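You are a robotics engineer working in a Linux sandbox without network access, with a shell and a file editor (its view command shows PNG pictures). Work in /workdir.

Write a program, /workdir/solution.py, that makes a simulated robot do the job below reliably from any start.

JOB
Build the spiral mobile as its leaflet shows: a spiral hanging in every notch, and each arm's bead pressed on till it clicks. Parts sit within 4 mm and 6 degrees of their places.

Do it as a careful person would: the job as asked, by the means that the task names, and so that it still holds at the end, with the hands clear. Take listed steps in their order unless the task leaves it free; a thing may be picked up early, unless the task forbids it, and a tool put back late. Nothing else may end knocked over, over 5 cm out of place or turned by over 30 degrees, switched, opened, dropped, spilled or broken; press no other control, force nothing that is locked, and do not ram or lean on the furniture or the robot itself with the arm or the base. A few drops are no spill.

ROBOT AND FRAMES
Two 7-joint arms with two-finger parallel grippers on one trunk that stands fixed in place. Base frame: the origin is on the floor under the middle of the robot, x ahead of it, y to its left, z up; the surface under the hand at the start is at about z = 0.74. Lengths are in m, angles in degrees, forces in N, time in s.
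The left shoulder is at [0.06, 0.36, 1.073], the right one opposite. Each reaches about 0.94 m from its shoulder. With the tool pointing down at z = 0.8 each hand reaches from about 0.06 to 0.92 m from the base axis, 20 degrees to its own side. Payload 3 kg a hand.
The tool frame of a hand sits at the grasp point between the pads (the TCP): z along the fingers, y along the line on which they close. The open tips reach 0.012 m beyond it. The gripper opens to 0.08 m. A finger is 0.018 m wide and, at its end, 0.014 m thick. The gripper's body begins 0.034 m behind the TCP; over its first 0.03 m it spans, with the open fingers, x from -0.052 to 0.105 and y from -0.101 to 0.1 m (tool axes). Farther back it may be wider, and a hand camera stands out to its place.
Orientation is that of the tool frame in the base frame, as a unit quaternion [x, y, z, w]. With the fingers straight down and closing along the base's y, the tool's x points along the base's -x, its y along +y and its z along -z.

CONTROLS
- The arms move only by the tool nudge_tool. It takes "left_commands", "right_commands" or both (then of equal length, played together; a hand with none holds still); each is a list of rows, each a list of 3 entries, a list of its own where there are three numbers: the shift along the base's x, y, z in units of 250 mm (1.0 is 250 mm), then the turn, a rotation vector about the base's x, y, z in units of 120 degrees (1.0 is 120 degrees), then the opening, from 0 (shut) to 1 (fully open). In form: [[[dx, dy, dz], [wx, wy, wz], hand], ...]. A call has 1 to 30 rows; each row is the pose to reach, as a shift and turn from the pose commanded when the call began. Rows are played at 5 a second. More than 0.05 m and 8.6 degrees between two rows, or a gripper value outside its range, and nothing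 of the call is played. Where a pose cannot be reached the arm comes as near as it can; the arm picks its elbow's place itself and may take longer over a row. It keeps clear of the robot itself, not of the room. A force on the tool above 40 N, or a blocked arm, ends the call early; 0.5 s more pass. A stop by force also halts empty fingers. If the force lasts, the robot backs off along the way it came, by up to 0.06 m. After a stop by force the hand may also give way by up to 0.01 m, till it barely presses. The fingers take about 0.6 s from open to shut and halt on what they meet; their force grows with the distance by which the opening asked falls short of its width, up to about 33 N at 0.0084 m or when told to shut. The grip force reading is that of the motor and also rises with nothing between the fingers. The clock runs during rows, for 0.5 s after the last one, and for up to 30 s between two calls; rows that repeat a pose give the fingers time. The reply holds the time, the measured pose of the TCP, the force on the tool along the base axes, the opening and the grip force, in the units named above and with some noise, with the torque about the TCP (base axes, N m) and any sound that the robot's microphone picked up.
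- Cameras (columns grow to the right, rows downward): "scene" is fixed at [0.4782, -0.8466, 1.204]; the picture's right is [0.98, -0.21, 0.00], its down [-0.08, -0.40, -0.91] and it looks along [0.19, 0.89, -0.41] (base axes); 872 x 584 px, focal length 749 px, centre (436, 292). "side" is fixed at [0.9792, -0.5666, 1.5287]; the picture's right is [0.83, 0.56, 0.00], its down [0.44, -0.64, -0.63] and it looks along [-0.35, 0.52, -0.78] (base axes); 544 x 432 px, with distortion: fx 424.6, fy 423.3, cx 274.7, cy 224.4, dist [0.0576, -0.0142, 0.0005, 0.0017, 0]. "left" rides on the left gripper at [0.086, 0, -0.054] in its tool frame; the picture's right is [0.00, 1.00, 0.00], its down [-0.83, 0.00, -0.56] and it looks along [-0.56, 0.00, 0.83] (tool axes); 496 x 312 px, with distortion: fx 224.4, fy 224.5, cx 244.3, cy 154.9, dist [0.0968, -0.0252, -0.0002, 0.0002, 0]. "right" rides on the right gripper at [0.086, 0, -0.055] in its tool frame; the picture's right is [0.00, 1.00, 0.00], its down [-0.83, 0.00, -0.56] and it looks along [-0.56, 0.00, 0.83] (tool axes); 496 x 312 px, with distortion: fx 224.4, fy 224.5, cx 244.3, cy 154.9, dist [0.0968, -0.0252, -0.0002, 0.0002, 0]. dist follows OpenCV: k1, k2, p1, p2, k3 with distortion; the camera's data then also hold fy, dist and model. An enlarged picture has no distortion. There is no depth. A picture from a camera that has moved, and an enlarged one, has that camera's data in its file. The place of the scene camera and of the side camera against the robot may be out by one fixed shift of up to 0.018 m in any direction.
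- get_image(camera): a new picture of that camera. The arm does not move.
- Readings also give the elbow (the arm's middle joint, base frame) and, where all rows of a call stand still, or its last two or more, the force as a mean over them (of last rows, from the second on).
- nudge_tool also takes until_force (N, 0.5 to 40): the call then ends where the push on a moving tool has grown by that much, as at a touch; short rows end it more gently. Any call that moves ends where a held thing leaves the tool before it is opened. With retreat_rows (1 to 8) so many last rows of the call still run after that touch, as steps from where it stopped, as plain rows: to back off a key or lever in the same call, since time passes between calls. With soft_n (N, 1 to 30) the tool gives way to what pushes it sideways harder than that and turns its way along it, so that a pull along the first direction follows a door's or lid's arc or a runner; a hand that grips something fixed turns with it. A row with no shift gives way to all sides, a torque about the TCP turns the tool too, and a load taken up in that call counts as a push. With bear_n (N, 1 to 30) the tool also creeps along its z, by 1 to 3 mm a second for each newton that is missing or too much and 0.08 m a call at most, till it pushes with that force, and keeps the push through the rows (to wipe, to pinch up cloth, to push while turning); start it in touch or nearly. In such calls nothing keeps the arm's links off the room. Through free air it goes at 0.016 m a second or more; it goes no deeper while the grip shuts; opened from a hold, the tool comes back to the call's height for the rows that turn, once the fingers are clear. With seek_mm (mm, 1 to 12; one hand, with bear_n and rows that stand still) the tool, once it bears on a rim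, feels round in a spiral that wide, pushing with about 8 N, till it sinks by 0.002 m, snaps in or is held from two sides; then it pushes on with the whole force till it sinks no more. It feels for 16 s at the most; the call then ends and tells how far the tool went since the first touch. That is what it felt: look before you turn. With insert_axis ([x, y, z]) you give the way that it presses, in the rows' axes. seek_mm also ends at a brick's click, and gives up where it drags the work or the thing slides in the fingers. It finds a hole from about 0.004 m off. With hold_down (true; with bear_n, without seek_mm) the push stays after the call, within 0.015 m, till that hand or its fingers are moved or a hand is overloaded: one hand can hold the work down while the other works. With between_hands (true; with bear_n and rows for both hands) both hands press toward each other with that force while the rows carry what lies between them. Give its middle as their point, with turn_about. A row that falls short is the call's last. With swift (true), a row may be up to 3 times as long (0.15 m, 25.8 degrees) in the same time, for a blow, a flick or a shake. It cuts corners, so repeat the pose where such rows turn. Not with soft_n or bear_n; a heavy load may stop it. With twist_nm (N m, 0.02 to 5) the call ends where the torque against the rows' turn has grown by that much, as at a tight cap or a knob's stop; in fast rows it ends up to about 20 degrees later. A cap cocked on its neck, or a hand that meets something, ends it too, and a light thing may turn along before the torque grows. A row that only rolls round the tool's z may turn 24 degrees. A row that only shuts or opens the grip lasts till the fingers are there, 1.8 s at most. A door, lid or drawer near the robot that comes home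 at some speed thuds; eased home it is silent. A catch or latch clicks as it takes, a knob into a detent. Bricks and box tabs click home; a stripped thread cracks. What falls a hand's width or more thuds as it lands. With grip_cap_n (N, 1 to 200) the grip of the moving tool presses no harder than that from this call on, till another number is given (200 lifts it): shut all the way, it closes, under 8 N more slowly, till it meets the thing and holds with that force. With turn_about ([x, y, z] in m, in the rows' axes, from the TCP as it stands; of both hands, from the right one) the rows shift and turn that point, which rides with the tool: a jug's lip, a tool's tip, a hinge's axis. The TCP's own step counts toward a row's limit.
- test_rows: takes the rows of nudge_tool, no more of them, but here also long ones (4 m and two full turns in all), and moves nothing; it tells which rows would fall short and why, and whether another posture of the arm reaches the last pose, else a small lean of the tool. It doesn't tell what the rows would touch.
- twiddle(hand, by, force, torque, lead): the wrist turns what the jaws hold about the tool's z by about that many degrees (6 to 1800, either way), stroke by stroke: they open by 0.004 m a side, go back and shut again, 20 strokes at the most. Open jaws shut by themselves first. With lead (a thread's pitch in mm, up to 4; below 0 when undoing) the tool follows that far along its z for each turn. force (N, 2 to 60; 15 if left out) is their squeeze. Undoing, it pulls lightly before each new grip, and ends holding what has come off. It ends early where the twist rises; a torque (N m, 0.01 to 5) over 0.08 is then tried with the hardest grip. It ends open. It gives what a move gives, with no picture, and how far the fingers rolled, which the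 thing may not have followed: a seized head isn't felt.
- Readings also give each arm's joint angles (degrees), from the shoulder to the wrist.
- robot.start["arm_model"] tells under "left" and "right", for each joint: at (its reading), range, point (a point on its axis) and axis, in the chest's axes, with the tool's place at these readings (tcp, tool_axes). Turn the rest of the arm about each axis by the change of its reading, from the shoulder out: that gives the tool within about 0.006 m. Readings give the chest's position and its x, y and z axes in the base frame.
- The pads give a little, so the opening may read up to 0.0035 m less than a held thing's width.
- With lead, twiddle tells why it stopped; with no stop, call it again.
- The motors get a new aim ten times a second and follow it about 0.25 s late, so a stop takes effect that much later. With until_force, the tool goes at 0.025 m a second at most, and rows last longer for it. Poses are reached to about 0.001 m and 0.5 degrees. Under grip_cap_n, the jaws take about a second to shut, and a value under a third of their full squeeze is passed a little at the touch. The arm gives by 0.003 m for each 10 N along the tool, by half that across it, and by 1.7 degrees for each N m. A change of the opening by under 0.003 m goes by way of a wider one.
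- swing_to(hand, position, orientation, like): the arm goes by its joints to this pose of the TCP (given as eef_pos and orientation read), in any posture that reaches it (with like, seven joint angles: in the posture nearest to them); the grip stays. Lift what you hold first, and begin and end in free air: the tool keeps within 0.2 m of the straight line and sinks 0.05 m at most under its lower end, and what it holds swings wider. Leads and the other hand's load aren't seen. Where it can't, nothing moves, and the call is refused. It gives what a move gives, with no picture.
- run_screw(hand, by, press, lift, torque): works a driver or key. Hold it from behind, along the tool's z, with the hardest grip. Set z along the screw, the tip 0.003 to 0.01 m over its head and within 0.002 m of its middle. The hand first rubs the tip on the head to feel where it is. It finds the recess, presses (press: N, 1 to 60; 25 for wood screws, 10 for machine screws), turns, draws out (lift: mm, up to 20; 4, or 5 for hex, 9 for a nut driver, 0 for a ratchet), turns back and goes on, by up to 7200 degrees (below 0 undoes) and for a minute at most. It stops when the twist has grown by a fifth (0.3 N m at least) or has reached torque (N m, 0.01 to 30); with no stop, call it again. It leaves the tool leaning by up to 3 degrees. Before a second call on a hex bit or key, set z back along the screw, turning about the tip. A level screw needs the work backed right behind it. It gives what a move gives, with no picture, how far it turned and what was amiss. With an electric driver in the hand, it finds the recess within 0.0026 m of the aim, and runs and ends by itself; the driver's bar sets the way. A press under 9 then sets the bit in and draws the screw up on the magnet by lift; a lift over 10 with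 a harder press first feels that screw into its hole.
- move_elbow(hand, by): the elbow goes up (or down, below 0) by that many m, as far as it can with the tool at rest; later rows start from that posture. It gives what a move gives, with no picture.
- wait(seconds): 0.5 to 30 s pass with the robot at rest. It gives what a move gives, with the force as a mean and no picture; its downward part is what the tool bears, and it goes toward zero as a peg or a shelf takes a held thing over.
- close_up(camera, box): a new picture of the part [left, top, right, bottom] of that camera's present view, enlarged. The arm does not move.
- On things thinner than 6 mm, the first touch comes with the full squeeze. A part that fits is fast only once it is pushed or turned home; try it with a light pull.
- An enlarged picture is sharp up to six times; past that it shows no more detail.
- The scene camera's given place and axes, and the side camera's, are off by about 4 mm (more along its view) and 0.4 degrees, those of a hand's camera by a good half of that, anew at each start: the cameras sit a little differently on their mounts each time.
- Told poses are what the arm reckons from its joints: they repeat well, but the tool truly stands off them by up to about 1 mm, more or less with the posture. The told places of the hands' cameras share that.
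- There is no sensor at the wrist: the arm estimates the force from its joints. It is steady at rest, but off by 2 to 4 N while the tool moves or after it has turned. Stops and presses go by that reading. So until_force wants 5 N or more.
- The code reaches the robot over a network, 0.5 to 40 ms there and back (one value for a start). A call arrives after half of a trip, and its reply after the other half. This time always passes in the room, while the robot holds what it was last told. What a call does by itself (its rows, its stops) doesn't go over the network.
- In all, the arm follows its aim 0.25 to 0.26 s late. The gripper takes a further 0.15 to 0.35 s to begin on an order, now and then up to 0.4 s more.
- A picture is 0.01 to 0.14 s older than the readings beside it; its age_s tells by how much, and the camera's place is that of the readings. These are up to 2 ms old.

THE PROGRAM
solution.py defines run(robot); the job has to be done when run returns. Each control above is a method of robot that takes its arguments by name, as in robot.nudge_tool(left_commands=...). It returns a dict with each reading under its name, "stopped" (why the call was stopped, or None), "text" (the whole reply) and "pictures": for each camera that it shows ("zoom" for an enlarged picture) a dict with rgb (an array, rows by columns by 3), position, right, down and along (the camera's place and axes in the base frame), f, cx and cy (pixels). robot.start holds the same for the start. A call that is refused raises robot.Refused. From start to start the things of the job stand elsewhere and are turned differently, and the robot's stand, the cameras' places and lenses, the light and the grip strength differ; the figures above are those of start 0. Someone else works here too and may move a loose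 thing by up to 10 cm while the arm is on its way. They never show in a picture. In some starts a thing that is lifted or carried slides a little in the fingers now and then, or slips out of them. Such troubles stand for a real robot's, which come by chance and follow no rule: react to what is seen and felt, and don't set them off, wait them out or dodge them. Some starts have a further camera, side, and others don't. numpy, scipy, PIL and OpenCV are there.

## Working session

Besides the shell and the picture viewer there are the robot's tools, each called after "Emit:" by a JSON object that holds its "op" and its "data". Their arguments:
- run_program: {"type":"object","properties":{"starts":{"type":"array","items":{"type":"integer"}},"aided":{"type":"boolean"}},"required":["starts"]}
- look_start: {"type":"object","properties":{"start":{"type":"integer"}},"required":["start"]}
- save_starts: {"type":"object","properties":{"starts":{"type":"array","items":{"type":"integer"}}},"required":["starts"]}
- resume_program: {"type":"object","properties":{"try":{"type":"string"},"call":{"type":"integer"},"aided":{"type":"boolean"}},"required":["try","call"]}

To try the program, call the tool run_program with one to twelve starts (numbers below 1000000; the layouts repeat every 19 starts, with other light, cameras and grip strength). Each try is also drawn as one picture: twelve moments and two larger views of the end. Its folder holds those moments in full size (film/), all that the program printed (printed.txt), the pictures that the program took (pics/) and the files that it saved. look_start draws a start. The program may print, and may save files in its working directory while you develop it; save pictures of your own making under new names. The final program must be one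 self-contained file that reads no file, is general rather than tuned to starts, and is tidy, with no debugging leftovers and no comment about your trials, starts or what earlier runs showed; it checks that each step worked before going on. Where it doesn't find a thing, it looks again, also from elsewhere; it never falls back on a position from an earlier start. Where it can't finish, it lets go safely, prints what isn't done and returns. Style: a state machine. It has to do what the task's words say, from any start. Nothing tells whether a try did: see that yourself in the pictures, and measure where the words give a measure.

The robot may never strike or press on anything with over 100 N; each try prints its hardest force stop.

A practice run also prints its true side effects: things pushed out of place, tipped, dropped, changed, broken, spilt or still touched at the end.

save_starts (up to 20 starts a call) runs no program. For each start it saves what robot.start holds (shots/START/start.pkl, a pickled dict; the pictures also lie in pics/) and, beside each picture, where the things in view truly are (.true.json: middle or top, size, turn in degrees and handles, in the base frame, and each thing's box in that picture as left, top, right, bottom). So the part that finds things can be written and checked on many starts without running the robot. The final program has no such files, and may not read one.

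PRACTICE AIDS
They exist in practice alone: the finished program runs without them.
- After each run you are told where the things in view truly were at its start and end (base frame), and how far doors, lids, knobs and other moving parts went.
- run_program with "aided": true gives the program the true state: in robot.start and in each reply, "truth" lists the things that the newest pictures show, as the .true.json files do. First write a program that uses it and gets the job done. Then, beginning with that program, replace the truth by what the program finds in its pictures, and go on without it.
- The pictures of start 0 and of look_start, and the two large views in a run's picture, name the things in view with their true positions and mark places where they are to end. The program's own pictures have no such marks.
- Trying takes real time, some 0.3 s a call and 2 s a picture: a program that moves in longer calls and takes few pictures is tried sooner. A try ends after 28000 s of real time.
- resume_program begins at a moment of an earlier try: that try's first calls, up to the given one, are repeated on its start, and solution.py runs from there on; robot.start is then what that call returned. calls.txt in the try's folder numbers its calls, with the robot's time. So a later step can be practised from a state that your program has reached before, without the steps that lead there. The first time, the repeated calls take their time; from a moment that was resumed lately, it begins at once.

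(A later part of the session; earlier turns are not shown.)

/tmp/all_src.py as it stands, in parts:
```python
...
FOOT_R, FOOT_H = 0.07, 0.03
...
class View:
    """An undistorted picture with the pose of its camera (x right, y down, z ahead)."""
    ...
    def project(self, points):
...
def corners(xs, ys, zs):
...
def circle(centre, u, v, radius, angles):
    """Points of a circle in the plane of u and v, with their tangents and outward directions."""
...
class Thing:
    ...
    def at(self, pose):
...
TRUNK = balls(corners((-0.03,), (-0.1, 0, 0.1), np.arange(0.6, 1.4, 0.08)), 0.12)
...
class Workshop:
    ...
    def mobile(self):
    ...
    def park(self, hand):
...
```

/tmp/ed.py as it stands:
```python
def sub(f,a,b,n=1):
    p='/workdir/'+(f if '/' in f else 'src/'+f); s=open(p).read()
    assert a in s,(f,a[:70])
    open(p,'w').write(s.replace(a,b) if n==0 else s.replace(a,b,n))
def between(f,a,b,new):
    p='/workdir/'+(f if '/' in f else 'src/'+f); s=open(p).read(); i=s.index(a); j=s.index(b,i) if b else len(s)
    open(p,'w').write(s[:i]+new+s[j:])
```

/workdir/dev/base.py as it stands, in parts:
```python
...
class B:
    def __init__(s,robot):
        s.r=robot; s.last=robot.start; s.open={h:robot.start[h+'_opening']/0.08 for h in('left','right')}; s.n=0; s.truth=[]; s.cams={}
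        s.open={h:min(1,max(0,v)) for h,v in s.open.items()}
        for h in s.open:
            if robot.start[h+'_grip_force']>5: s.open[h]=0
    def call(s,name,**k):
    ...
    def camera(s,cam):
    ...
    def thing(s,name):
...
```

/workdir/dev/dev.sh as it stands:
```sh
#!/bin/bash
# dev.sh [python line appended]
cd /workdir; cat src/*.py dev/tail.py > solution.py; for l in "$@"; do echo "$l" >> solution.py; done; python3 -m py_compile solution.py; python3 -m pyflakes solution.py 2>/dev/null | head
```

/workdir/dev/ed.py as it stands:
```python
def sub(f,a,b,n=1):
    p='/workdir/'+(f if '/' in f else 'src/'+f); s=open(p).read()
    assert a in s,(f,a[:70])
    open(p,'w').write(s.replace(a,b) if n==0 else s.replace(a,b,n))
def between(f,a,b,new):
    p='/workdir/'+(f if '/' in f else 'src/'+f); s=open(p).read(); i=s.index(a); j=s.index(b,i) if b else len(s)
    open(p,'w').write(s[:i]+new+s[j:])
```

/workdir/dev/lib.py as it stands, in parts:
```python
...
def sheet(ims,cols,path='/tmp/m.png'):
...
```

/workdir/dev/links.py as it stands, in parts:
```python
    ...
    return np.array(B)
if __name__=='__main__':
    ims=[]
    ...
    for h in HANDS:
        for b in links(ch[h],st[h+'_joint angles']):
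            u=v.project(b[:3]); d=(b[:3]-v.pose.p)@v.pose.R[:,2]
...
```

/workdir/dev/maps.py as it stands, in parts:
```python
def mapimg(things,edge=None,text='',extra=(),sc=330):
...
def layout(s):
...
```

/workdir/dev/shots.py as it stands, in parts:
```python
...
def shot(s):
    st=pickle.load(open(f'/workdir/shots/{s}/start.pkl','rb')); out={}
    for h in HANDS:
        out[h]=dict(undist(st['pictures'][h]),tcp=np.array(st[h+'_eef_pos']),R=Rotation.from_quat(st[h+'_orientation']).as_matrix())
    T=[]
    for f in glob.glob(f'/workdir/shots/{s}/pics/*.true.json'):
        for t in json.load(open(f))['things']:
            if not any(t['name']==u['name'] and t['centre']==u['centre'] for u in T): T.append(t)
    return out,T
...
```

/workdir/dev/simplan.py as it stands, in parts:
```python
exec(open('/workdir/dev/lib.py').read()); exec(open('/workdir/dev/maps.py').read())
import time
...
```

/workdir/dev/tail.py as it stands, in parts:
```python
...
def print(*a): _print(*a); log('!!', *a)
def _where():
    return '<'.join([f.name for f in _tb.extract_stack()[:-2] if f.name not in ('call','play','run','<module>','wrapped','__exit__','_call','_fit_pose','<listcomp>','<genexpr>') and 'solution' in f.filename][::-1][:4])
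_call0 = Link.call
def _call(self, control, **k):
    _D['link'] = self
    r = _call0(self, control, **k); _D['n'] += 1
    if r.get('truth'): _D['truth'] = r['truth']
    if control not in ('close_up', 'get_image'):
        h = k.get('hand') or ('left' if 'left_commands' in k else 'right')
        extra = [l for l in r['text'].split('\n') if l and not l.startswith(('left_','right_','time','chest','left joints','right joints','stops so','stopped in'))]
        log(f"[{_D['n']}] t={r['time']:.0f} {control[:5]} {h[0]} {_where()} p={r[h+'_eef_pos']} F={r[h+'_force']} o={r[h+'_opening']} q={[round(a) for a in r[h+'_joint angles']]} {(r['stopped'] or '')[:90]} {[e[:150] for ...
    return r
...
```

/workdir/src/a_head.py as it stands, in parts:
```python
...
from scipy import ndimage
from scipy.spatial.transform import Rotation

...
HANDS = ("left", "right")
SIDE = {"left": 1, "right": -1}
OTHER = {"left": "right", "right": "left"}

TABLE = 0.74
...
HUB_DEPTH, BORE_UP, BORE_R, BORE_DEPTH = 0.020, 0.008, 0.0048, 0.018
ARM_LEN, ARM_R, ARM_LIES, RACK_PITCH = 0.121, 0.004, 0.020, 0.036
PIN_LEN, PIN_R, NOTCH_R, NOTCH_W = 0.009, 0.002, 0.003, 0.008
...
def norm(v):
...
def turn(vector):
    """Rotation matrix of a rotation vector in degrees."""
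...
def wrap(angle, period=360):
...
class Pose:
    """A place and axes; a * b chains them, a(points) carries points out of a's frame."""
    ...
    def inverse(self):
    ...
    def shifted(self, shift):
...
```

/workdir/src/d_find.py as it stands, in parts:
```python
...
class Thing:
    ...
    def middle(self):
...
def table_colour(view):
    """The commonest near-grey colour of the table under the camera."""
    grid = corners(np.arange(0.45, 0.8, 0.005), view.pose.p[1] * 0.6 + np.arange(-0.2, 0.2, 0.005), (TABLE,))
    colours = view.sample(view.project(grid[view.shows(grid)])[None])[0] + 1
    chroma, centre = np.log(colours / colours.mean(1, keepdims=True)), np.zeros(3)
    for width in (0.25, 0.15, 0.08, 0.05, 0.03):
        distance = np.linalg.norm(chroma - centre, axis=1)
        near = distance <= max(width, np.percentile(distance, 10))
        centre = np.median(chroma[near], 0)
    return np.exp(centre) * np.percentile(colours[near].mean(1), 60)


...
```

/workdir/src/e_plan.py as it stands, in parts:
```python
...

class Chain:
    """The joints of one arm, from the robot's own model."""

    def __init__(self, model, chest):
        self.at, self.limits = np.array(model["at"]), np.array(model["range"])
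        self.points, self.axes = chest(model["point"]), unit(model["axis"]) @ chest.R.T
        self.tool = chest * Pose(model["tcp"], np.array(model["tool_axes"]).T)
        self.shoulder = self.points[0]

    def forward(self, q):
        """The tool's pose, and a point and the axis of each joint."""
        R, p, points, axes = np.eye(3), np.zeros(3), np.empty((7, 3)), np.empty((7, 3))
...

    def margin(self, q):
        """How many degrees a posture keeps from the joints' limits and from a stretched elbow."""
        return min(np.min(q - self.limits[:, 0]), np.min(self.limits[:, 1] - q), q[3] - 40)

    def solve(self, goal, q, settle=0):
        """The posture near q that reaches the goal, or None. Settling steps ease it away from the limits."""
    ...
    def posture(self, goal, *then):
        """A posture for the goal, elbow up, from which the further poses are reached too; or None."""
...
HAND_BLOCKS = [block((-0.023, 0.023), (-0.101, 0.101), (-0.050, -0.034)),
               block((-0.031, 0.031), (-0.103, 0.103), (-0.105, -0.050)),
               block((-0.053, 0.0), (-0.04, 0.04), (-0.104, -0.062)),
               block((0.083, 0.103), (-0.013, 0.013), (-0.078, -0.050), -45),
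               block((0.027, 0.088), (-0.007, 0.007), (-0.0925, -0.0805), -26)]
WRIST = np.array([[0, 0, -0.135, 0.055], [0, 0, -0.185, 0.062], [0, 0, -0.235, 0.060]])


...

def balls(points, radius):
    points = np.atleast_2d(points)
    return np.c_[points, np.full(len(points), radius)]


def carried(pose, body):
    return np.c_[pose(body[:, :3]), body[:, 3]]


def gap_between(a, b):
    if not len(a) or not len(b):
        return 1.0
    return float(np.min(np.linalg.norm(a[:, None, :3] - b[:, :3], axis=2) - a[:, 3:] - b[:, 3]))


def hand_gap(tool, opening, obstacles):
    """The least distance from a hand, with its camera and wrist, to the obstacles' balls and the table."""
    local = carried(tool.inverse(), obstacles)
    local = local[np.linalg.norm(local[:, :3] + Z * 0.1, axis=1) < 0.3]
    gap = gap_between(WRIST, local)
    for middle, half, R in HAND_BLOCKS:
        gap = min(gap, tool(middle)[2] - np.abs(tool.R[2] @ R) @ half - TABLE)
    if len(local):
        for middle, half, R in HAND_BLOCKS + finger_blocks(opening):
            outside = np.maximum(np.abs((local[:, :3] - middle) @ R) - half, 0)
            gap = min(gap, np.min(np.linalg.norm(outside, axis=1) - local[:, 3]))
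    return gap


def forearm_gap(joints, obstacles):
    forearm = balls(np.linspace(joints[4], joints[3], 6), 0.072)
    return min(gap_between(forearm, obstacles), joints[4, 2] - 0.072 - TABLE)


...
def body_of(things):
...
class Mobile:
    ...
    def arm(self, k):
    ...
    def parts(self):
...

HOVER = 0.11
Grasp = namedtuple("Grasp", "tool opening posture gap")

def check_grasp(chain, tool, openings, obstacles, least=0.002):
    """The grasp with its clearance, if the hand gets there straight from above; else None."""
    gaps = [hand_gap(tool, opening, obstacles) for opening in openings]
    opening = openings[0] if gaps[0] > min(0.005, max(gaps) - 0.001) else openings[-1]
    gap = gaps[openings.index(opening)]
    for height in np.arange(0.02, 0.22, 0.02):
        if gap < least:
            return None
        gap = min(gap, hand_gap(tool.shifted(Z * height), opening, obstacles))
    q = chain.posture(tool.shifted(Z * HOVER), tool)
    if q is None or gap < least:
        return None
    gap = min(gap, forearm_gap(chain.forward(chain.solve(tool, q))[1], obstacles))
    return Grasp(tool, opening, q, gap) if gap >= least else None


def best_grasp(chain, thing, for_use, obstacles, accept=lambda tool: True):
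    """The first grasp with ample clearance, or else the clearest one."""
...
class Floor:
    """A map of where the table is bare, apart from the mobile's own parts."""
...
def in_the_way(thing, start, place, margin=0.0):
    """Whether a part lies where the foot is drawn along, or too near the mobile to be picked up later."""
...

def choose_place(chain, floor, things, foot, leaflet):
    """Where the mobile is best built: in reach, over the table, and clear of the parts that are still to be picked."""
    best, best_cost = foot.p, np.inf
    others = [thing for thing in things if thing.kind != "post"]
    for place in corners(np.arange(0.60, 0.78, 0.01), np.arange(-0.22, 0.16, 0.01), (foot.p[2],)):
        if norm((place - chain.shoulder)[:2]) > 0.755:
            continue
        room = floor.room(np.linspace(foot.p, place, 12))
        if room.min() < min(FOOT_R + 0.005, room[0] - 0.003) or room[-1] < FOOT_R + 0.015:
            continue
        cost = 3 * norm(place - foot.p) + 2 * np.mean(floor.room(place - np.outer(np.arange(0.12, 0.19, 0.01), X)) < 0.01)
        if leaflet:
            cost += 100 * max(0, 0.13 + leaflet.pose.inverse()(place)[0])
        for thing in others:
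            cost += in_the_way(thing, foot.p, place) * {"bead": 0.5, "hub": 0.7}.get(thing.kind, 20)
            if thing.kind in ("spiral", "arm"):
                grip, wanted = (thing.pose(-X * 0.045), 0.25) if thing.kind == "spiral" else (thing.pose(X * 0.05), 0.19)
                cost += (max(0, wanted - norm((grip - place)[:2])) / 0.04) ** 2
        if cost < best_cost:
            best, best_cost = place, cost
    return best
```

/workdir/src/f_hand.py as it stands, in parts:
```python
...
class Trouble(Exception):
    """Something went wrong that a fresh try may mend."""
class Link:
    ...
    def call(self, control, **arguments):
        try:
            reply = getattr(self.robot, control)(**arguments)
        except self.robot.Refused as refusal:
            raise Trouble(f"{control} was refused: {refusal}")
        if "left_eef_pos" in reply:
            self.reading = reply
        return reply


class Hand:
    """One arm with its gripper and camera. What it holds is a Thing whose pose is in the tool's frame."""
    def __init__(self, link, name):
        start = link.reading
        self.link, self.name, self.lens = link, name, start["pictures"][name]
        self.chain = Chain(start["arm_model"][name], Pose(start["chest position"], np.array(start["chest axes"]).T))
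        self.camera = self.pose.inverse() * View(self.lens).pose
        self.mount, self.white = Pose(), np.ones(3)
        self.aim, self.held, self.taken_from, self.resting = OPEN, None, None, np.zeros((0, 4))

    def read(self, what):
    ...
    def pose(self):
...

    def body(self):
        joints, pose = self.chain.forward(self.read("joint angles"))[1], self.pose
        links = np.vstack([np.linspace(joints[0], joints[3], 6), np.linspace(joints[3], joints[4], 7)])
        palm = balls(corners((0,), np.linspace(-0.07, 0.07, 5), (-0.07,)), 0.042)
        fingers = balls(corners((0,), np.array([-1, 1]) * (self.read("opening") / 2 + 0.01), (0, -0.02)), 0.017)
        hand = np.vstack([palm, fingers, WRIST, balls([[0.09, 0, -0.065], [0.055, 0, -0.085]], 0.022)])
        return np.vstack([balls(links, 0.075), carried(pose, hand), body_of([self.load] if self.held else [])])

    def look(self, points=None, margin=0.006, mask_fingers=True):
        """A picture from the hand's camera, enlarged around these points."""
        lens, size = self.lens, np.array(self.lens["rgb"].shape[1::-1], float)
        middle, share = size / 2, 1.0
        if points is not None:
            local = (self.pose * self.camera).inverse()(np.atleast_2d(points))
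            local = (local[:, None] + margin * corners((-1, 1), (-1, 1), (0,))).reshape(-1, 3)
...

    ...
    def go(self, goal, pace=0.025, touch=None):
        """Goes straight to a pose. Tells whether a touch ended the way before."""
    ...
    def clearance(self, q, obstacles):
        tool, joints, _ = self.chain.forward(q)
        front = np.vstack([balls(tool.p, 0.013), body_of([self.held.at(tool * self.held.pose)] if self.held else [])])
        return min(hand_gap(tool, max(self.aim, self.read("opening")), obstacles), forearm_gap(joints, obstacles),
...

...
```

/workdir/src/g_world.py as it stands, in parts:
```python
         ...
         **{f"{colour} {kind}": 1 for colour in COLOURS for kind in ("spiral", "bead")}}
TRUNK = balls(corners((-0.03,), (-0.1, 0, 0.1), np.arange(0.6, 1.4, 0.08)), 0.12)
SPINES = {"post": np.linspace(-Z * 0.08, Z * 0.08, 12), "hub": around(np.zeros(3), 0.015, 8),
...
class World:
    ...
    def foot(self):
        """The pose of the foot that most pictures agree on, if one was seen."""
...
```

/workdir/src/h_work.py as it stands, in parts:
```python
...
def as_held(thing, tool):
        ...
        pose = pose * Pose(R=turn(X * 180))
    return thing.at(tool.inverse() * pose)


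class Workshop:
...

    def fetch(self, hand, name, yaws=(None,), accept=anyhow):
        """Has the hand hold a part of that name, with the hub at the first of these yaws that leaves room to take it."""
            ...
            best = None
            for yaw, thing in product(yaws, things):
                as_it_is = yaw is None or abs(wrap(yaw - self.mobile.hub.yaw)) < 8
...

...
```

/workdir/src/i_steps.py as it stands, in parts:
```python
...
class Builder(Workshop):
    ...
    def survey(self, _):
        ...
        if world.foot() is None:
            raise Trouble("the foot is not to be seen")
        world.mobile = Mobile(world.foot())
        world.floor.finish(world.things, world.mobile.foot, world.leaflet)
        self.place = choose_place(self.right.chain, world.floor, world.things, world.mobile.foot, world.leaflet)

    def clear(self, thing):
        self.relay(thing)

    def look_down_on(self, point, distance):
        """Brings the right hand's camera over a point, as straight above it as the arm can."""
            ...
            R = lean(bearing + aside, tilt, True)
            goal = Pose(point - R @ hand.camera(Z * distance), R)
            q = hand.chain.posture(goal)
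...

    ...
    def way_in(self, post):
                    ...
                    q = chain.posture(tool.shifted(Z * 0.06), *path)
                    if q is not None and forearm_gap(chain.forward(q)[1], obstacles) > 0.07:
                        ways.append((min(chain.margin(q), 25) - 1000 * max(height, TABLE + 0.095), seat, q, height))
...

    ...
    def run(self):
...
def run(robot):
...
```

View /tmp/n.png

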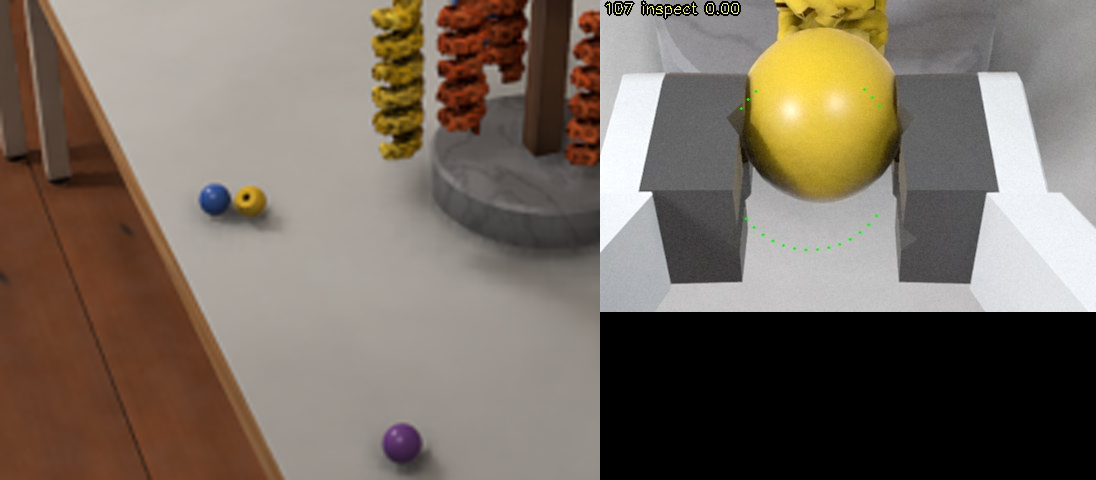

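```bash
cd /workdir && python3 - <<'E'
exec(open('/workdir/dev/ed.py').read())
sub('a_head.py','OTHER = {"left": "right", "right": "left"}\n','')
sub('a_head.py','ARM_LEN, ARM_R, ARM_LIES, RACK_PITCH = 0.121, 0.004, 0.020, 0.036','ARM_LEN, ARM_R, ARM_LIES = 0.121, 0.004, 0.020')
sub('e_plan.py','''class Chain:
    """The joints of one arm, from the robot's own model."""
''','''def balls(points, radius):
    points = np.atleast_2d(points)
    return np.c_[points, np.broadcast_to(radius, len(points))]


def carried(pose, body):
    return np.c_[pose(body[:, :3]), body[:, 3]]


def gap_between(a, b):
    if not len(a) or not len(b):
        return 1.0
    return float(np.min(distance.cdist(a[:, :3], b[:, :3]) - a[:, 3:] - b[:, 3]))


# The forearm bulges toward the other arm. Its balls: back from the wrist, to that side, radius.
FOREARM = np.array([[0, 0, 0.058], [0, 0.045, 0.058], [0, 0.08, 0.056], [0.05, 0.085, 0.048], [0.10, 0.075, 0.046],
                    [0.15, 0.06, 0.052], [0.20, 0.02, 0.062], [0.25, 0, 0.06], [0.30, 0, 0.06]])
WRIST = np.vstack([balls(np.outer(np.linspace(-0.135, -0.28, 5), Z), 0.051), balls(corners((0,), (-0.068, 0.068), (-0.122,)), 0.026)])
PALM = np.vstack([balls(corners((0,), np.linspace(-0.075, 0.075, 5), (-0.06, -0.08)), 0.034),
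                  balls([[0.092, 0, -0.064], [0.06, 0, -0.085], [-0.03, 0, -0.083]], 0.026)])


class Chain:
    """The joints of one arm, from the robot's own model."""
''')
sub('e_plan.py','''        self.shoulder = self.points[0]
''','''        self.shoulder = self.points[0]
        self.back = np.sign(self.axes[4] @ (self.points[3] - self.points[4]))
        self.inward = -np.sign(self.shoulder[1] * self.axes[1, 1])
''')
sub('e_plan.py','''    def margin(self, q):''','''    def links(self, q):
        """The tool's pose, and balls that cover the arm from the shoulder to the wrist."""
        tool, points, axes = self.forward(q)
        forearm = points[4] + FOREARM[:, :2] @ [self.back * axes[4], self.inward * axes[5]]
        return tool, np.vstack([balls(np.linspace(points[0], points[2], 5), 0.075),
                                balls(points[3] + np.outer((-0.055, 0, 0.055), axes[3]), 0.065),
                                balls(forearm, FOREARM[:, 2]), balls((points[4] + tool(-Z * 0.207)) / 2, 0.054)])

    def body(self, q, opening):
        """Balls that cover the arm and its hand."""
        tool, links = self.links(q)
        fingers = balls(corners((0,), np.array([-1, 1]) * (opening / 2 + 0.01), (0, -0.02)), 0.017)
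        return np.vstack([links, carried(tool, np.vstack([WRIST, PALM, fingers]))])

    def margin(self, q):''')
sub('e_plan.py','''WRIST = np.array([[0, 0, -0.135, 0.055], [0, 0, -0.185, 0.062], [0, 0, -0.235, 0.060]])
''','')
between('e_plan.py','''def balls(points, radius):
    points = np.atleast_2d(points)
    return np.c_[points, np.full''','def hand_gap','')
between('e_plan.py','def forearm_gap','SIGNS =','''def links_gap(links, obstacles):
    """The same for the arm from the elbow on, less a margin for its own choice of posture."""
    links = links[5:]
    return min(gap_between(links, obstacles), np.min(links[:, 2] - links[:, 3]) - TABLE) - 0.006


''')
sub('e_plan.py','''    gap = min(gap, forearm_gap(chain.forward(chain.solve(tool, q))[1], obstacles))
''','''    low = chain.solve(tool, q)
    gap = min(gap, *(links_gap(chain.links(between)[1], obstacles) for between in np.linspace(low, q, 4)))
''')
sub('e_plan.py','np.linalg.norm(local[:, :3] + Z * 0.1, axis=1) < 0.3]','np.linalg.norm(local[:, :3] + Z * 0.14, axis=1) - local[:, 3] < 0.25]')
sub('a_head.py','from scipy.spatial.transform','from scipy.spatial import distance\nfrom scipy.spatial.transform')
between('f_hand.py','    def body(self):','    def look(','''    def body(self):
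        return np.vstack([self.chain.body(self.read("joint angles"), self.read("opening")), body_of([self.load] if self.held else [])])

''')
sub('f_hand.py','''        tool, joints, _ = self.chain.forward(q)
''','''        tool, links = self.chain.links(q)
''')
sub('f_hand.py','forearm_gap(joints, obstacles)','links_gap(links, obstacles)')
sub('i_steps.py','forearm_gap(chain.forward(q)[1], obstacles) > 0.07','links_gap(chain.links(q)[1], obstacles) > 0.05')
E
grep -n "distance" src/*.py | cut -c1-140
cat > dev/fake.py <<'E'
# kinematic stand-in: belief = truth. usage: fake.py [-v] world ...   (world: layout number or run dir)
import sys,time,copy,traceback
exec(open('/workdir/dev/lib.py').read()); exec(open('/workdir/dev/maps.py').read())
V='-v' in sys.argv
W={'post':.0172,'hub':.056,'arm':.0068,'bead':.0189,'spiral':.027}
def where(n=4): return '<'.join([f.name for f in traceback.extract_stack()[:-1] if 'all_src' in f.filename and f.name not in('call','play','run','step','go','swing','<module>')][::-1][:n])
class Robot:
    class Refused(Exception): pass
    def __init__(s,start):
        s.start=dict(start); s.st=dict(start); s.t=0; s.n=0; s.warn={}; s.carry=0
        ch=Pose(start['chest position'],np.array(start['chest axes']).T)
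        s.ch={h:Chain(start['arm_model'][h],ch) for h in HANDS}; s.q={h:np.array(start[h+'_joint angles'],float) for h in HANDS}; s.o={h:.08 for h in HANDS}
        s.start.update(s.reply())
    def reply(s):
        r=dict(stopped=None,text='heard: snap',time=s.t); s.n+=1
        for h in HANDS:
            T=s.ch[h].forward(s.q[h])[0]
            r.update({h+'_eef_pos':T.p,h+'_orientation':Rotation.from_matrix(T.R).as_quat(),h+'_opening':s.o[h],h+'_joint angles':s.q[h].copy(),h+'_force':np.zeros(3),h+'_grip_force':0})
        return r
    def note(s,k,g):
        k=(k,where()); s.warn[k]=min(s.warn.get(k,1),g)
    def check(s,h):
        b=s.b; hand=getattr(b,h); tool,L=s.ch[h].links(s.q[h])
        if not b.world.mobile: return
        O=np.vstack([body_of(b.world.things),body_of(b.mobile.parts()+[b.world.leaflet])])
        g=links_gap(L,O)+.006
        if g<.005: s.note('links',g)
        loc=carried(tool.inverse(),O); g=gap_between(WRIST,loc)
        for m,hf,R in HAND_BLOCKS: g=min(g,np.min(np.linalg.norm(np.maximum(np.abs((loc[:,:3]-m)@R)-hf,0),axis=1)-loc[:,3]))
        if g<.002: s.note('palm',g)
        o='left' if h=='right' else 'right'; B=s.ch[h].body(s.q[h],s.o[h])[5:]
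        g=gap_between(B,s.ch[o].body(s.q[o],s.o[o]))
        if g<.012: s.note('other',g)
        g=gap_between(B,TRUNK)
        if g<-.005: s.note('trunk',g)
    def nudge_tool(s,left_commands=None,right_commands=None,**k):
        h='left' if left_commands else 'right'; rows=left_commands or right_commands; C=s.ch[h]; T=C.forward(s.q[h])[0]
        for i,(d,w,o) in enumerate(rows):
            goal=Pose(T.p+np.array(d)*.25,turn(np.array(w)*120)@T.R); m=C.margin; C.margin=lambda q:99
            q=C.solve(goal,s.q[h]); C.margin=m
            if q is None: s.note('short',-1); break
            if m(q)<3 and q[3]>43 or q[3]<32: s.note('limit',m(q)/1000)
            s.q[h]=q
            if i%3==0 or i==len(rows)-1: s.check(h)
        dt=.5+.2*len(rows); s.t+=dt; s.carry+=dt*sum(bool(x.held) for x in s.b.hands)
        if o>0: s.o[h]=o*.08
        elif s.o[h] not in W.values():
            T=C.forward(s.q[h])[0]; t=min(s.b.world.things+s.b.mobile.parts()[1:3],key=lambda t:gap_between(body_of([t]),balls(T.p,0))); s.o[h]=W[t.kind]
        if V: print('   n',h[0],where(),C.forward(s.q[h])[0].p.round(3),s.q[h].round())
        return s.reply()
    def swing_to(s,hand,position,orientation,like):
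        for q in np.linspace(s.q[hand],like,6)[1:]: s.q[hand]=q; s.check(hand)
        s.t+=2; s.carry+=2*sum(bool(x.held) for x in s.b.hands)
        if V: print('   s',hand[0],where(),np.round(position,3),s.q[hand].round())
        return s.reply()
    def wait(s,**k): return s.reply()
class Dummy: pass
Hand.look=lambda s,*a,**k:Dummy()
fit_pose=lambda outline,guess,*a,**k:(guess,1.0)
Classes=lambda v:v
def load(w):
    if os.path.exists(f'/workdir/dev/worlds/{w}.pkl'):
        d=pickle.load(open(f'/workdir/dev/worlds/{w}.pkl','rb'))
        return [Thing(k,Pose(p,R),c,m) for k,p,R,c,m in d['things']],Pose(*d['foot']),Thing('leaflet',Pose(*d['leaflet'])),d['bare']
    T,edge=layout(int(w)); g=Floor().grid
    return [t for t in T if t.kind not in('foot','leaflet')],[t for t in T if t.kind=='foot'][0].pose,[t for t in T if t.kind=='leaflet'][0],None if 0 else (g[:,0]>edge)&(g[:,1]>-.44)&(g[:,1]<max(t.middle[1] for t in T)+.05)
class Fake(Builder):
    def survey(s,_):
        w=s.world; w.things,foot,w.leaflet,w.floor.bare=s.given
        for h in s.hands: s.park(h)
        w.foot=lambda:foot
        s.plan()
    def observe(s,hand,mapping=False): return list(s.world.things)
    def lower_home(s,hand,tool,depth,slack): hand.go(tool.shifted(Z*.03)); hand.go(tool)
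    def relay(s,thing,*a,**k):
        s.relays.append(thing.name); t=time.process_time()
        try: return Builder.relay(s,thing,*a,**k)
        finally:
            if time.process_time()-t>20: print('   slow relay',thing.name,round(time.process_time()-t))
    def turn_to(s,yaw,*a,**k):
        s.turns+=abs(wrap(yaw-s.mobile.hub.yaw))>8; return Builder.turn_to(s,yaw,*a,**k)
exec(open('/workdir/dev/fake_more.py').read())
def make(w,seed=None):
    global find_standing_posts
    r=Robot(pickle.load(open(f'/workdir/shots/{int(str(w).split("_")[0])%19}/start.pkl','rb'))); b=r.b=Fake(r); b.given=load(w); b.relays=[]; b.turns=0
    find_standing_posts=lambda c:[Thing('post',b.mobile.post)]
    return r,b
def trial(w):
    t=time.process_time(); r,b=make(w); print('==',w,end=' ')
    try: b.run()
    except Exception: print(traceback.format_exc()[-700:])
    print(f'   P={b.place[:2] if b.place is not None else None} t={r.t:.0f} carry={r.carry:.0f} cpu={time.process_time()-t:.0f} turns={b.turns} relays={",".join(n[:2]+n.split()[-1][0] for n in b.relays)}')
    for (k,wh),g in r.warn.items(): print(f'   ! {k} {g*1000:.0f} {wh}')
    sys.stdout.flush()
if __name__=='__main__':
    for w in sys.argv[1:]:
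        if w!='-v': trial(w)
E
touch dev/fake_more.py; mkdir -p dev/worlds; for s in 0 3 6 7; do cp runs/021_start$s/world.pkl dev/worlds/$s.pkl; done; cp runs/020_start9/world.pkl dev/worlds/9.pkl
python3 - <<'E'
exec(open('/workdir/dev/ed.py').read())
sub('i_steps.py','''            raise Trouble("the foot is not to be seen")
        world.mobile''','''            raise Trouble("the foot is not to be seen")
        self.plan()

    def plan(self):
        world = self.world
        world.mobile''')
sub('d_find.py','''        distance = np.linalg.norm(chroma - centre, axis=1)
        near = distance <= max(width, np.percentile(distance, 10))''','''        off = np.linalg.norm(chroma - centre, axis=1)
        near = off <= max(width, np.percentile(off, 10))''')
sub('i_steps.py','def look_down_on(self, point, distance):','def look_down_on(self, point, far):')
sub('i_steps.py','hand.camera(Z * distance)','hand.camera(Z * far)')
E
python3 -c "
import pickle
L=pickle.load(open('/workdir/dev/layouts.pkl','rb')); print([(s,len(L[s]['things']),round(L[s]['edge'],2)) for s in L] if isinstance(L,dict) else len(L))"
(timeout 250 python3 dev/fake.py 3 > /tmp/a.txt 2>&1 &); timeout 250 python3 dev/fake.py 6 2>&1 | cut -c1-200; sleep 5; cut -c1-200 /tmp/a.txt
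```

```text
src/a_head.py:15:from scipy.spatial import distance
src/d_find.py:34:        distance = np.linalg.norm(chroma - centre, axis=1)
src/d_find.py:35:        near = distance <= max(width, np.percentile(distance, 10))
src/e_plan.py:15:    return float(np.min(distance.cdist(a[:, :3], b[:, :3]) - a[:, 3:] - b[:, 3]))
src/e_plan.py:119:    """The least distance from a hand, with its camera and wrist, to the obstacles' balls and the table."""
src/e_plan.py:296:        self.distance = None
src/e_plan.py:312:        self.distance = ndimage.distance_transform_edt(np.pad(bare, 1))[1:-1, 1:-1] * self.CELL
src/e_plan.py:315:        """The distance from these points to the table's edge or to the nearest foreign thing."""
src/e_plan.py:317:        return ndimage.map_coordinates(self.distance, np.moveaxis(np.atleast_2d(at), -1, 0), order=1)
src/e_plan.py:321:    """The level distances of points from the straight way between a and b."""
src/i_steps.py:71:    def look_down_on(self, point, distance):
src/i_steps.py:78:            goal = Pose(point - R @ hand.camera(Z * distance), R)
== 6 Trouble with the inner spirals: the orange spiral can't be taken.
Trouble with the inner spirals: the orange spiral can't be taken.
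Trouble with the inner spirals: the orange spiral can't be taken.
Trouble with the inner spirals: the orange spiral can't be taken.
Trouble with the inner spirals: the orange spiral can't be taken.
Trouble with the inner spirals: the orange spiral can't be taken.
Not done: the inner spirals; the outer spirals; the beads; standing the mobile upright.
   P=[0.64 0.06] t=821 carry=313 cpu=31 turns=5 relays=grb,ors,ors,ors,ors,ors,ors,ors,ors,ors,ors,ors,ors,ors,ors,ors,ors,ors,ors
   ! trunk -34 travel<travel<come_to_arm<hang
   ! trunk -44 view_arm<come_to_arm<hang<hang_inner
   ! trunk -43 hang<hang_inner
   ! trunk -39 leaving<hang<hang_inner
   ! trunk -45 view_arm<hang<hang_inner
   ! trunk -33 travel<travel<visit<park
   ! trunk -35 grip<take<relay<fetch
   ! trunk -33 travel<travel<close_in<take
== 3 Trouble with the inner spirals: the left hand finds no clear way.
Trouble with the inner spirals: the left hand finds no clear way.
Trouble with the inner spirals: the left hand finds no clear way.
Trouble with the inner spirals: the left hand finds no clear way.
Trouble with the inner spirals: the left hand finds no clear way.
Trouble with the inner spirals: the left hand finds no clear way.
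Not done: the inner spirals; the outer spirals; the beads; standing the mobile upright.
   P=[ 0.6  -0.08] t=331 carry=115 cpu=11 turns=3 relays=yebTraceback (most recent call last):
  File "<string>", line 3, in <module>
    L=pickle.load(open('/workdir/dev/layouts.pkl','rb')); print([(s,len(L[s]['things']),round(L[s]['edge'],2)) for s in L] if isinstance(L,dict) else len(L))
                                                                                        ~~~~~^^^^^^^^^^^^^^^^
TypeError: type NoneType doesn't define __round__ method
```

```bash
cd /workdir && python3 - <<'E'
exec(open('/workdir/dev/lib.py').read())
c=[]
for s in range(39):
    st=pickle.load(open(f'/workdir/shots/{s}/start.pkl','rb'))
    for cam in('side','scene'):
        if cam in st['pictures']:
            v=View(st['pictures'][cam]); u=v.project(np.array([[0,0,.85]]))[0]
            if (v.pose.inverse()([0,0,.85])[2]>0): c.append((np.abs(u/v.size-.5).max(),s,cam))
c.sort(); print(c[:6]); ims=[]
for _,s,cam in c[:2]:
    p=pickle.load(open(f'/workdir/shots/{s}/start.pkl','rb'))['pictures'][cam]; v=View(p); im=p['rgb'][...,::-1].copy()
    for P in corners((-.1,0,.1,.2),(-.2,0,.2),(.74,)):
        u=v.project(P); cv2.circle(im,tuple(int(a) for a in u),3,(0,255,0),-1)
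    ims.append(im)
sheet(ims,2)
E
```

```text
[(np.float64(0.2782965230544051), 36, 'side'), (np.float64(0.298025729144409), 6, 'side'), (np.float64(0.32332090126532487), 0, 'side'), (np.float64(0.33375114525949645), 30, 'side'), (np.float64(0.33411958308325695), 9, 'side'), (np.float64(0.34181967453202355), 7, 'side')]
```

View /tmp/m.png

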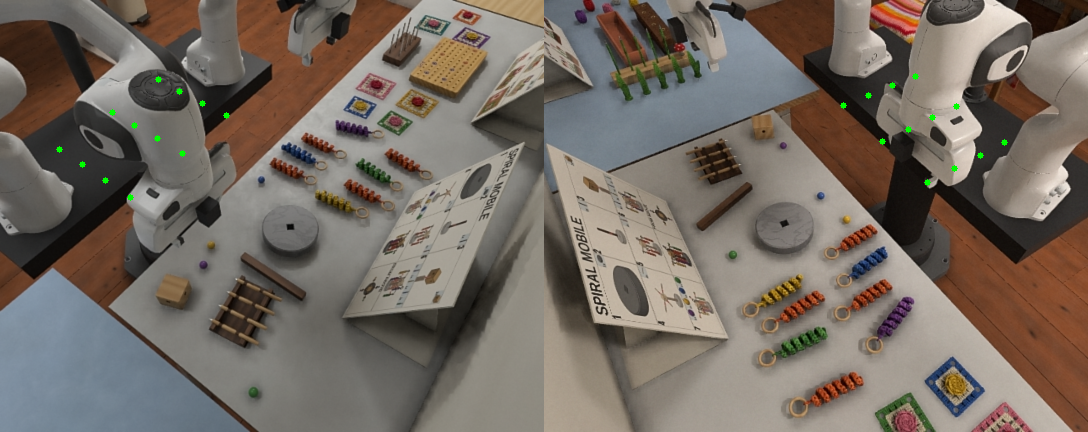

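```bash
cd /workdir && python3 - <<'E'
exec(open('/workdir/dev/ed.py').read())
sub('g_world.py','TRUNK = balls(corners((-0.03,), (-0.1, 0, 0.1), np.arange(0.6, 1.4, 0.08)), 0.12)','TRUNK = balls(corners((-0.11,), (0,), np.arange(0.75, 1.6, 0.06)), 0.06)')
sub('h_work.py','''    return thing.at(tool.inverse() * pose)
''','''    pose = tool.inverse() * pose
    return thing.at(pose.shifted(-Y * pose.p[1]))
''')
sub('h_work.py','product(yaws, things):','product([*yaws[:1], None, *yaws[1:]], things):')
sub('h_work.py','yaws=(None,)','yaws=()')
between('e_plan.py','def choose_place','','''def room_for_mobile(chain, thing, places):
    """For each place, how wide a mobile may stand there while this arm takes the part."""
    grasp = best_grasp(chain, thing, True, np.zeros((0, 4)))
    if grasp is None:
        return np.ones(len(places))
    body = chain.body(chain.solve(grasp.tool, grasp.posture), grasp.opening)
    above = np.maximum(body[:, 2] - MOBILE_TOP, 0)
    body, above = body[above < body[:, 3]], above[above < body[:, 3]]
    return np.min(distance.cdist(places[:, :2], body[:, :2]) - np.sqrt(body[:, 3] ** 2 - above ** 2), 1)


def choose_place(left, right, floor, things, foot, leaflet):
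    """Where the mobile is best built: in reach, over the table, and clear of the parts that are still to be picked."""
    places = corners(np.arange(0.58, 0.78, 0.01), np.arange(-0.22, 0.16, 0.01), (foot.p[2],))
    places = places[np.linalg.norm((places - right.shoulder)[:, :2], axis=1) < 0.755]
    room = floor.room(np.linspace(foot.p, places, 12))
    cost = 3 * np.linalg.norm(places - foot.p, axis=1)
    cost += 100 * ((room.min(0) < np.minimum(FOOT_R + 0.005, room[0] - 0.003)) | (room[-1] < FOOT_R + 0.015))
    cost += 4 * np.mean([floor.room(places - X * back) < 0.01 for back in np.arange(0.12, 0.2, 0.01)], 0)
    if leaflet:
        cost += 100 * np.maximum(0, 0.13 + leaflet.pose.inverse()(places)[:, 0])
    for thing in things:
        if thing.kind != "post":
            cost += {"bead": 0.5, "hub": 0.7}.get(thing.kind, 20) * np.array([in_the_way(thing, foot.p, p) for p in places])
        if thing.kind == "arm":
            cost += (np.maximum(0, 0.12 - room_for_mobile(right, thing, places)) / 0.03) ** 2
        if thing.kind == "spiral":
            cost += np.minimum(3, (np.maximum(0, 0.14 - room_for_mobile(left, thing, places)) / 0.04) ** 2)
    return places[np.argmin(cost)]

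''')
sub('e_plan.py','HOVER = 0.11\n','HOVER, MOBILE_TOP = 0.11, TABLE + 0.215\n')
sub('i_steps.py','choose_place(self.right.chain, ','choose_place(self.left.chain, self.right.chain, ')
s=open('/workdir/dev/fake.py').read()
s=s.replace("T,edge=layout(int(w)); g=Floor().grid","T,edge=layout(int(w)); g=Floor().grid; edge=edge or min(t.middle[0] for t in T)-.06")
s=s.replace("    try: b.run()\n","    said=[]\n    globals()['print']=lambda *a:said.append(a[0])\n    try: b.run()\n").replace("    except Exception: print(traceback.format_exc()[-700:])\n","    except Exception: said.append(traceback.format_exc()[-700:])\n    del globals()['print']; print(' | '.join(f'{c}x {m[:110] if \"File\" not in m else m}' for m,c in Counter(said).items()).replace('1x The mobile is built.','OK').replace('Trouble with ',''),end='')\n")
s=s.replace("if V: print(","if V: sys.stdout.write('\\n'+' '.join(map(str,(").replace("s.q[h].round())\n","s.q[h].round()))))\n").replace("s.q[hand].round())\n","s.q[hand].round()))))\n")
s=s.replace("print('   slow relay',thing.name,round(time.process_time()-t))","print(f'slow relay {thing.name} {round(time.process_time()-t)}')")
open('/workdir/dev/fake.py','w').write(s)
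E
cat > dev/fk.sh <<'E'
#!/bin/bash
# fk.sh worlds... : two at a time
cd /workdir; export OMP_NUM_THREADS=1 OPENBLAS_NUM_THREADS=1; printf "%s\n" "$@" | xargs -P2 -I{} sh -c 'timeout ${T:-120} python3 dev/fake.py {} > /tmp/fk_{}.txt 2>&1 || echo " TIMEOUT" >> /tmp/fk_{}.txt'; for w in "$@"; do cut -c1-${C:-420} /tmp/fk_$w.txt; done
E
chmod +x dev/fk.sh; dev/fk.sh 3 6 7 9
```

```text
== 3 6x the outer spirals: the yellow spiral can't be moved. | 1x Not done: the outer spirals; the beads; standing the mobile upright.   P=[ 0.65 -0.03] t=643 carry=207 cpu=18 turns=8 relays=pub,grb,yes,yes,yes,yes,yes,yes
== 6 6x the hub on the post: the right hand fell short of its aim. | 1x Not done: the hub on the post; the arms in the hub; the inner spirals; the outer spirals; the beads; standing    P=[0.68 0.07] t=183 carry=87 cpu=6 turns=0 relays=grb
   ! short -1000 set_hub
== 7 6x the hub on the post: the right hand fell short of its aim. | 1x Not done: the hub on the post; the arms in the hub; the inner spirals; the outer spirals; the beads; standing    P=[0.69 0.05] t=164 carry=82 cpu=5 turns=0 relays=
   ! short -1000 set_hub
== 9 6x the beads: the left hand finds no clear way. | 1x Not done: the beads; standing the mobile upright.   P=[ 0.7  -0.07] t=1078 carry=384 cpu=32 turns=13 relays=blb,pub,pus,grb
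```

```bash
cd /workdir && python3 - <<'E'
import sys; sys.argv=['x']
exec(open('/workdir/dev/fake.py').read().split("if __name__=='__main__'")[0])
ims=[]
for s in range(19):
    r,b=make(s); w=b.world; w.things,foot,w.leaflet,w.floor.bare=b.given; w.foot=lambda:foot; b.plan()
    im=mapimg(w.things+[Thing('foot',foot),w.leaflet],layout(s)[1],f'{s} P={b.place[:2]}',[(b.place,.07,(0,0,255)),(b.place,.131,(0,0,255))],sc=290)
    ims.append(im)
sheet(ims,5)
E
```

```text
Traceback (most recent call last):
  File "<stdin>", line 5, in <module>
  File "<string>", line 85, in make
  File "<string>", line 66, in load
IndexError: list index out of range
```

View /tmp/m.png

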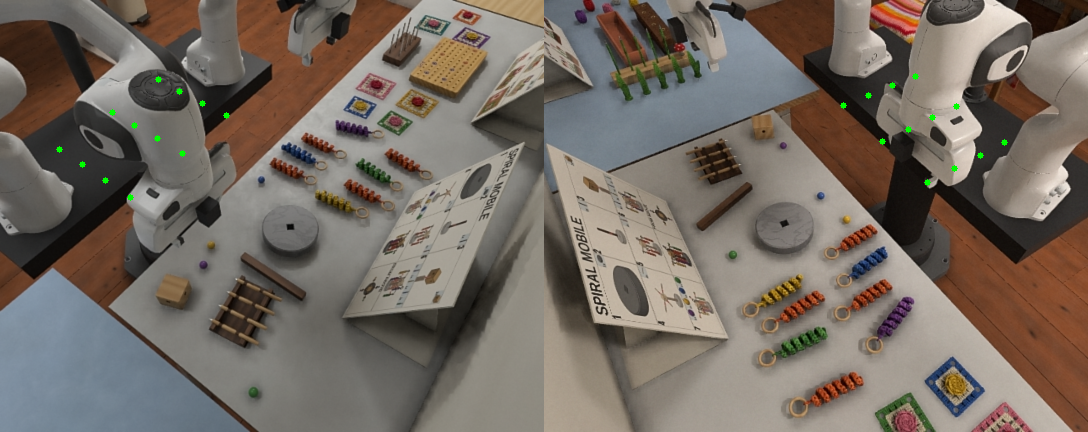

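```bash
cd /workdir && dev/dev.sh "STOP_AFTER='survey'"
```

```text
(no output)
```

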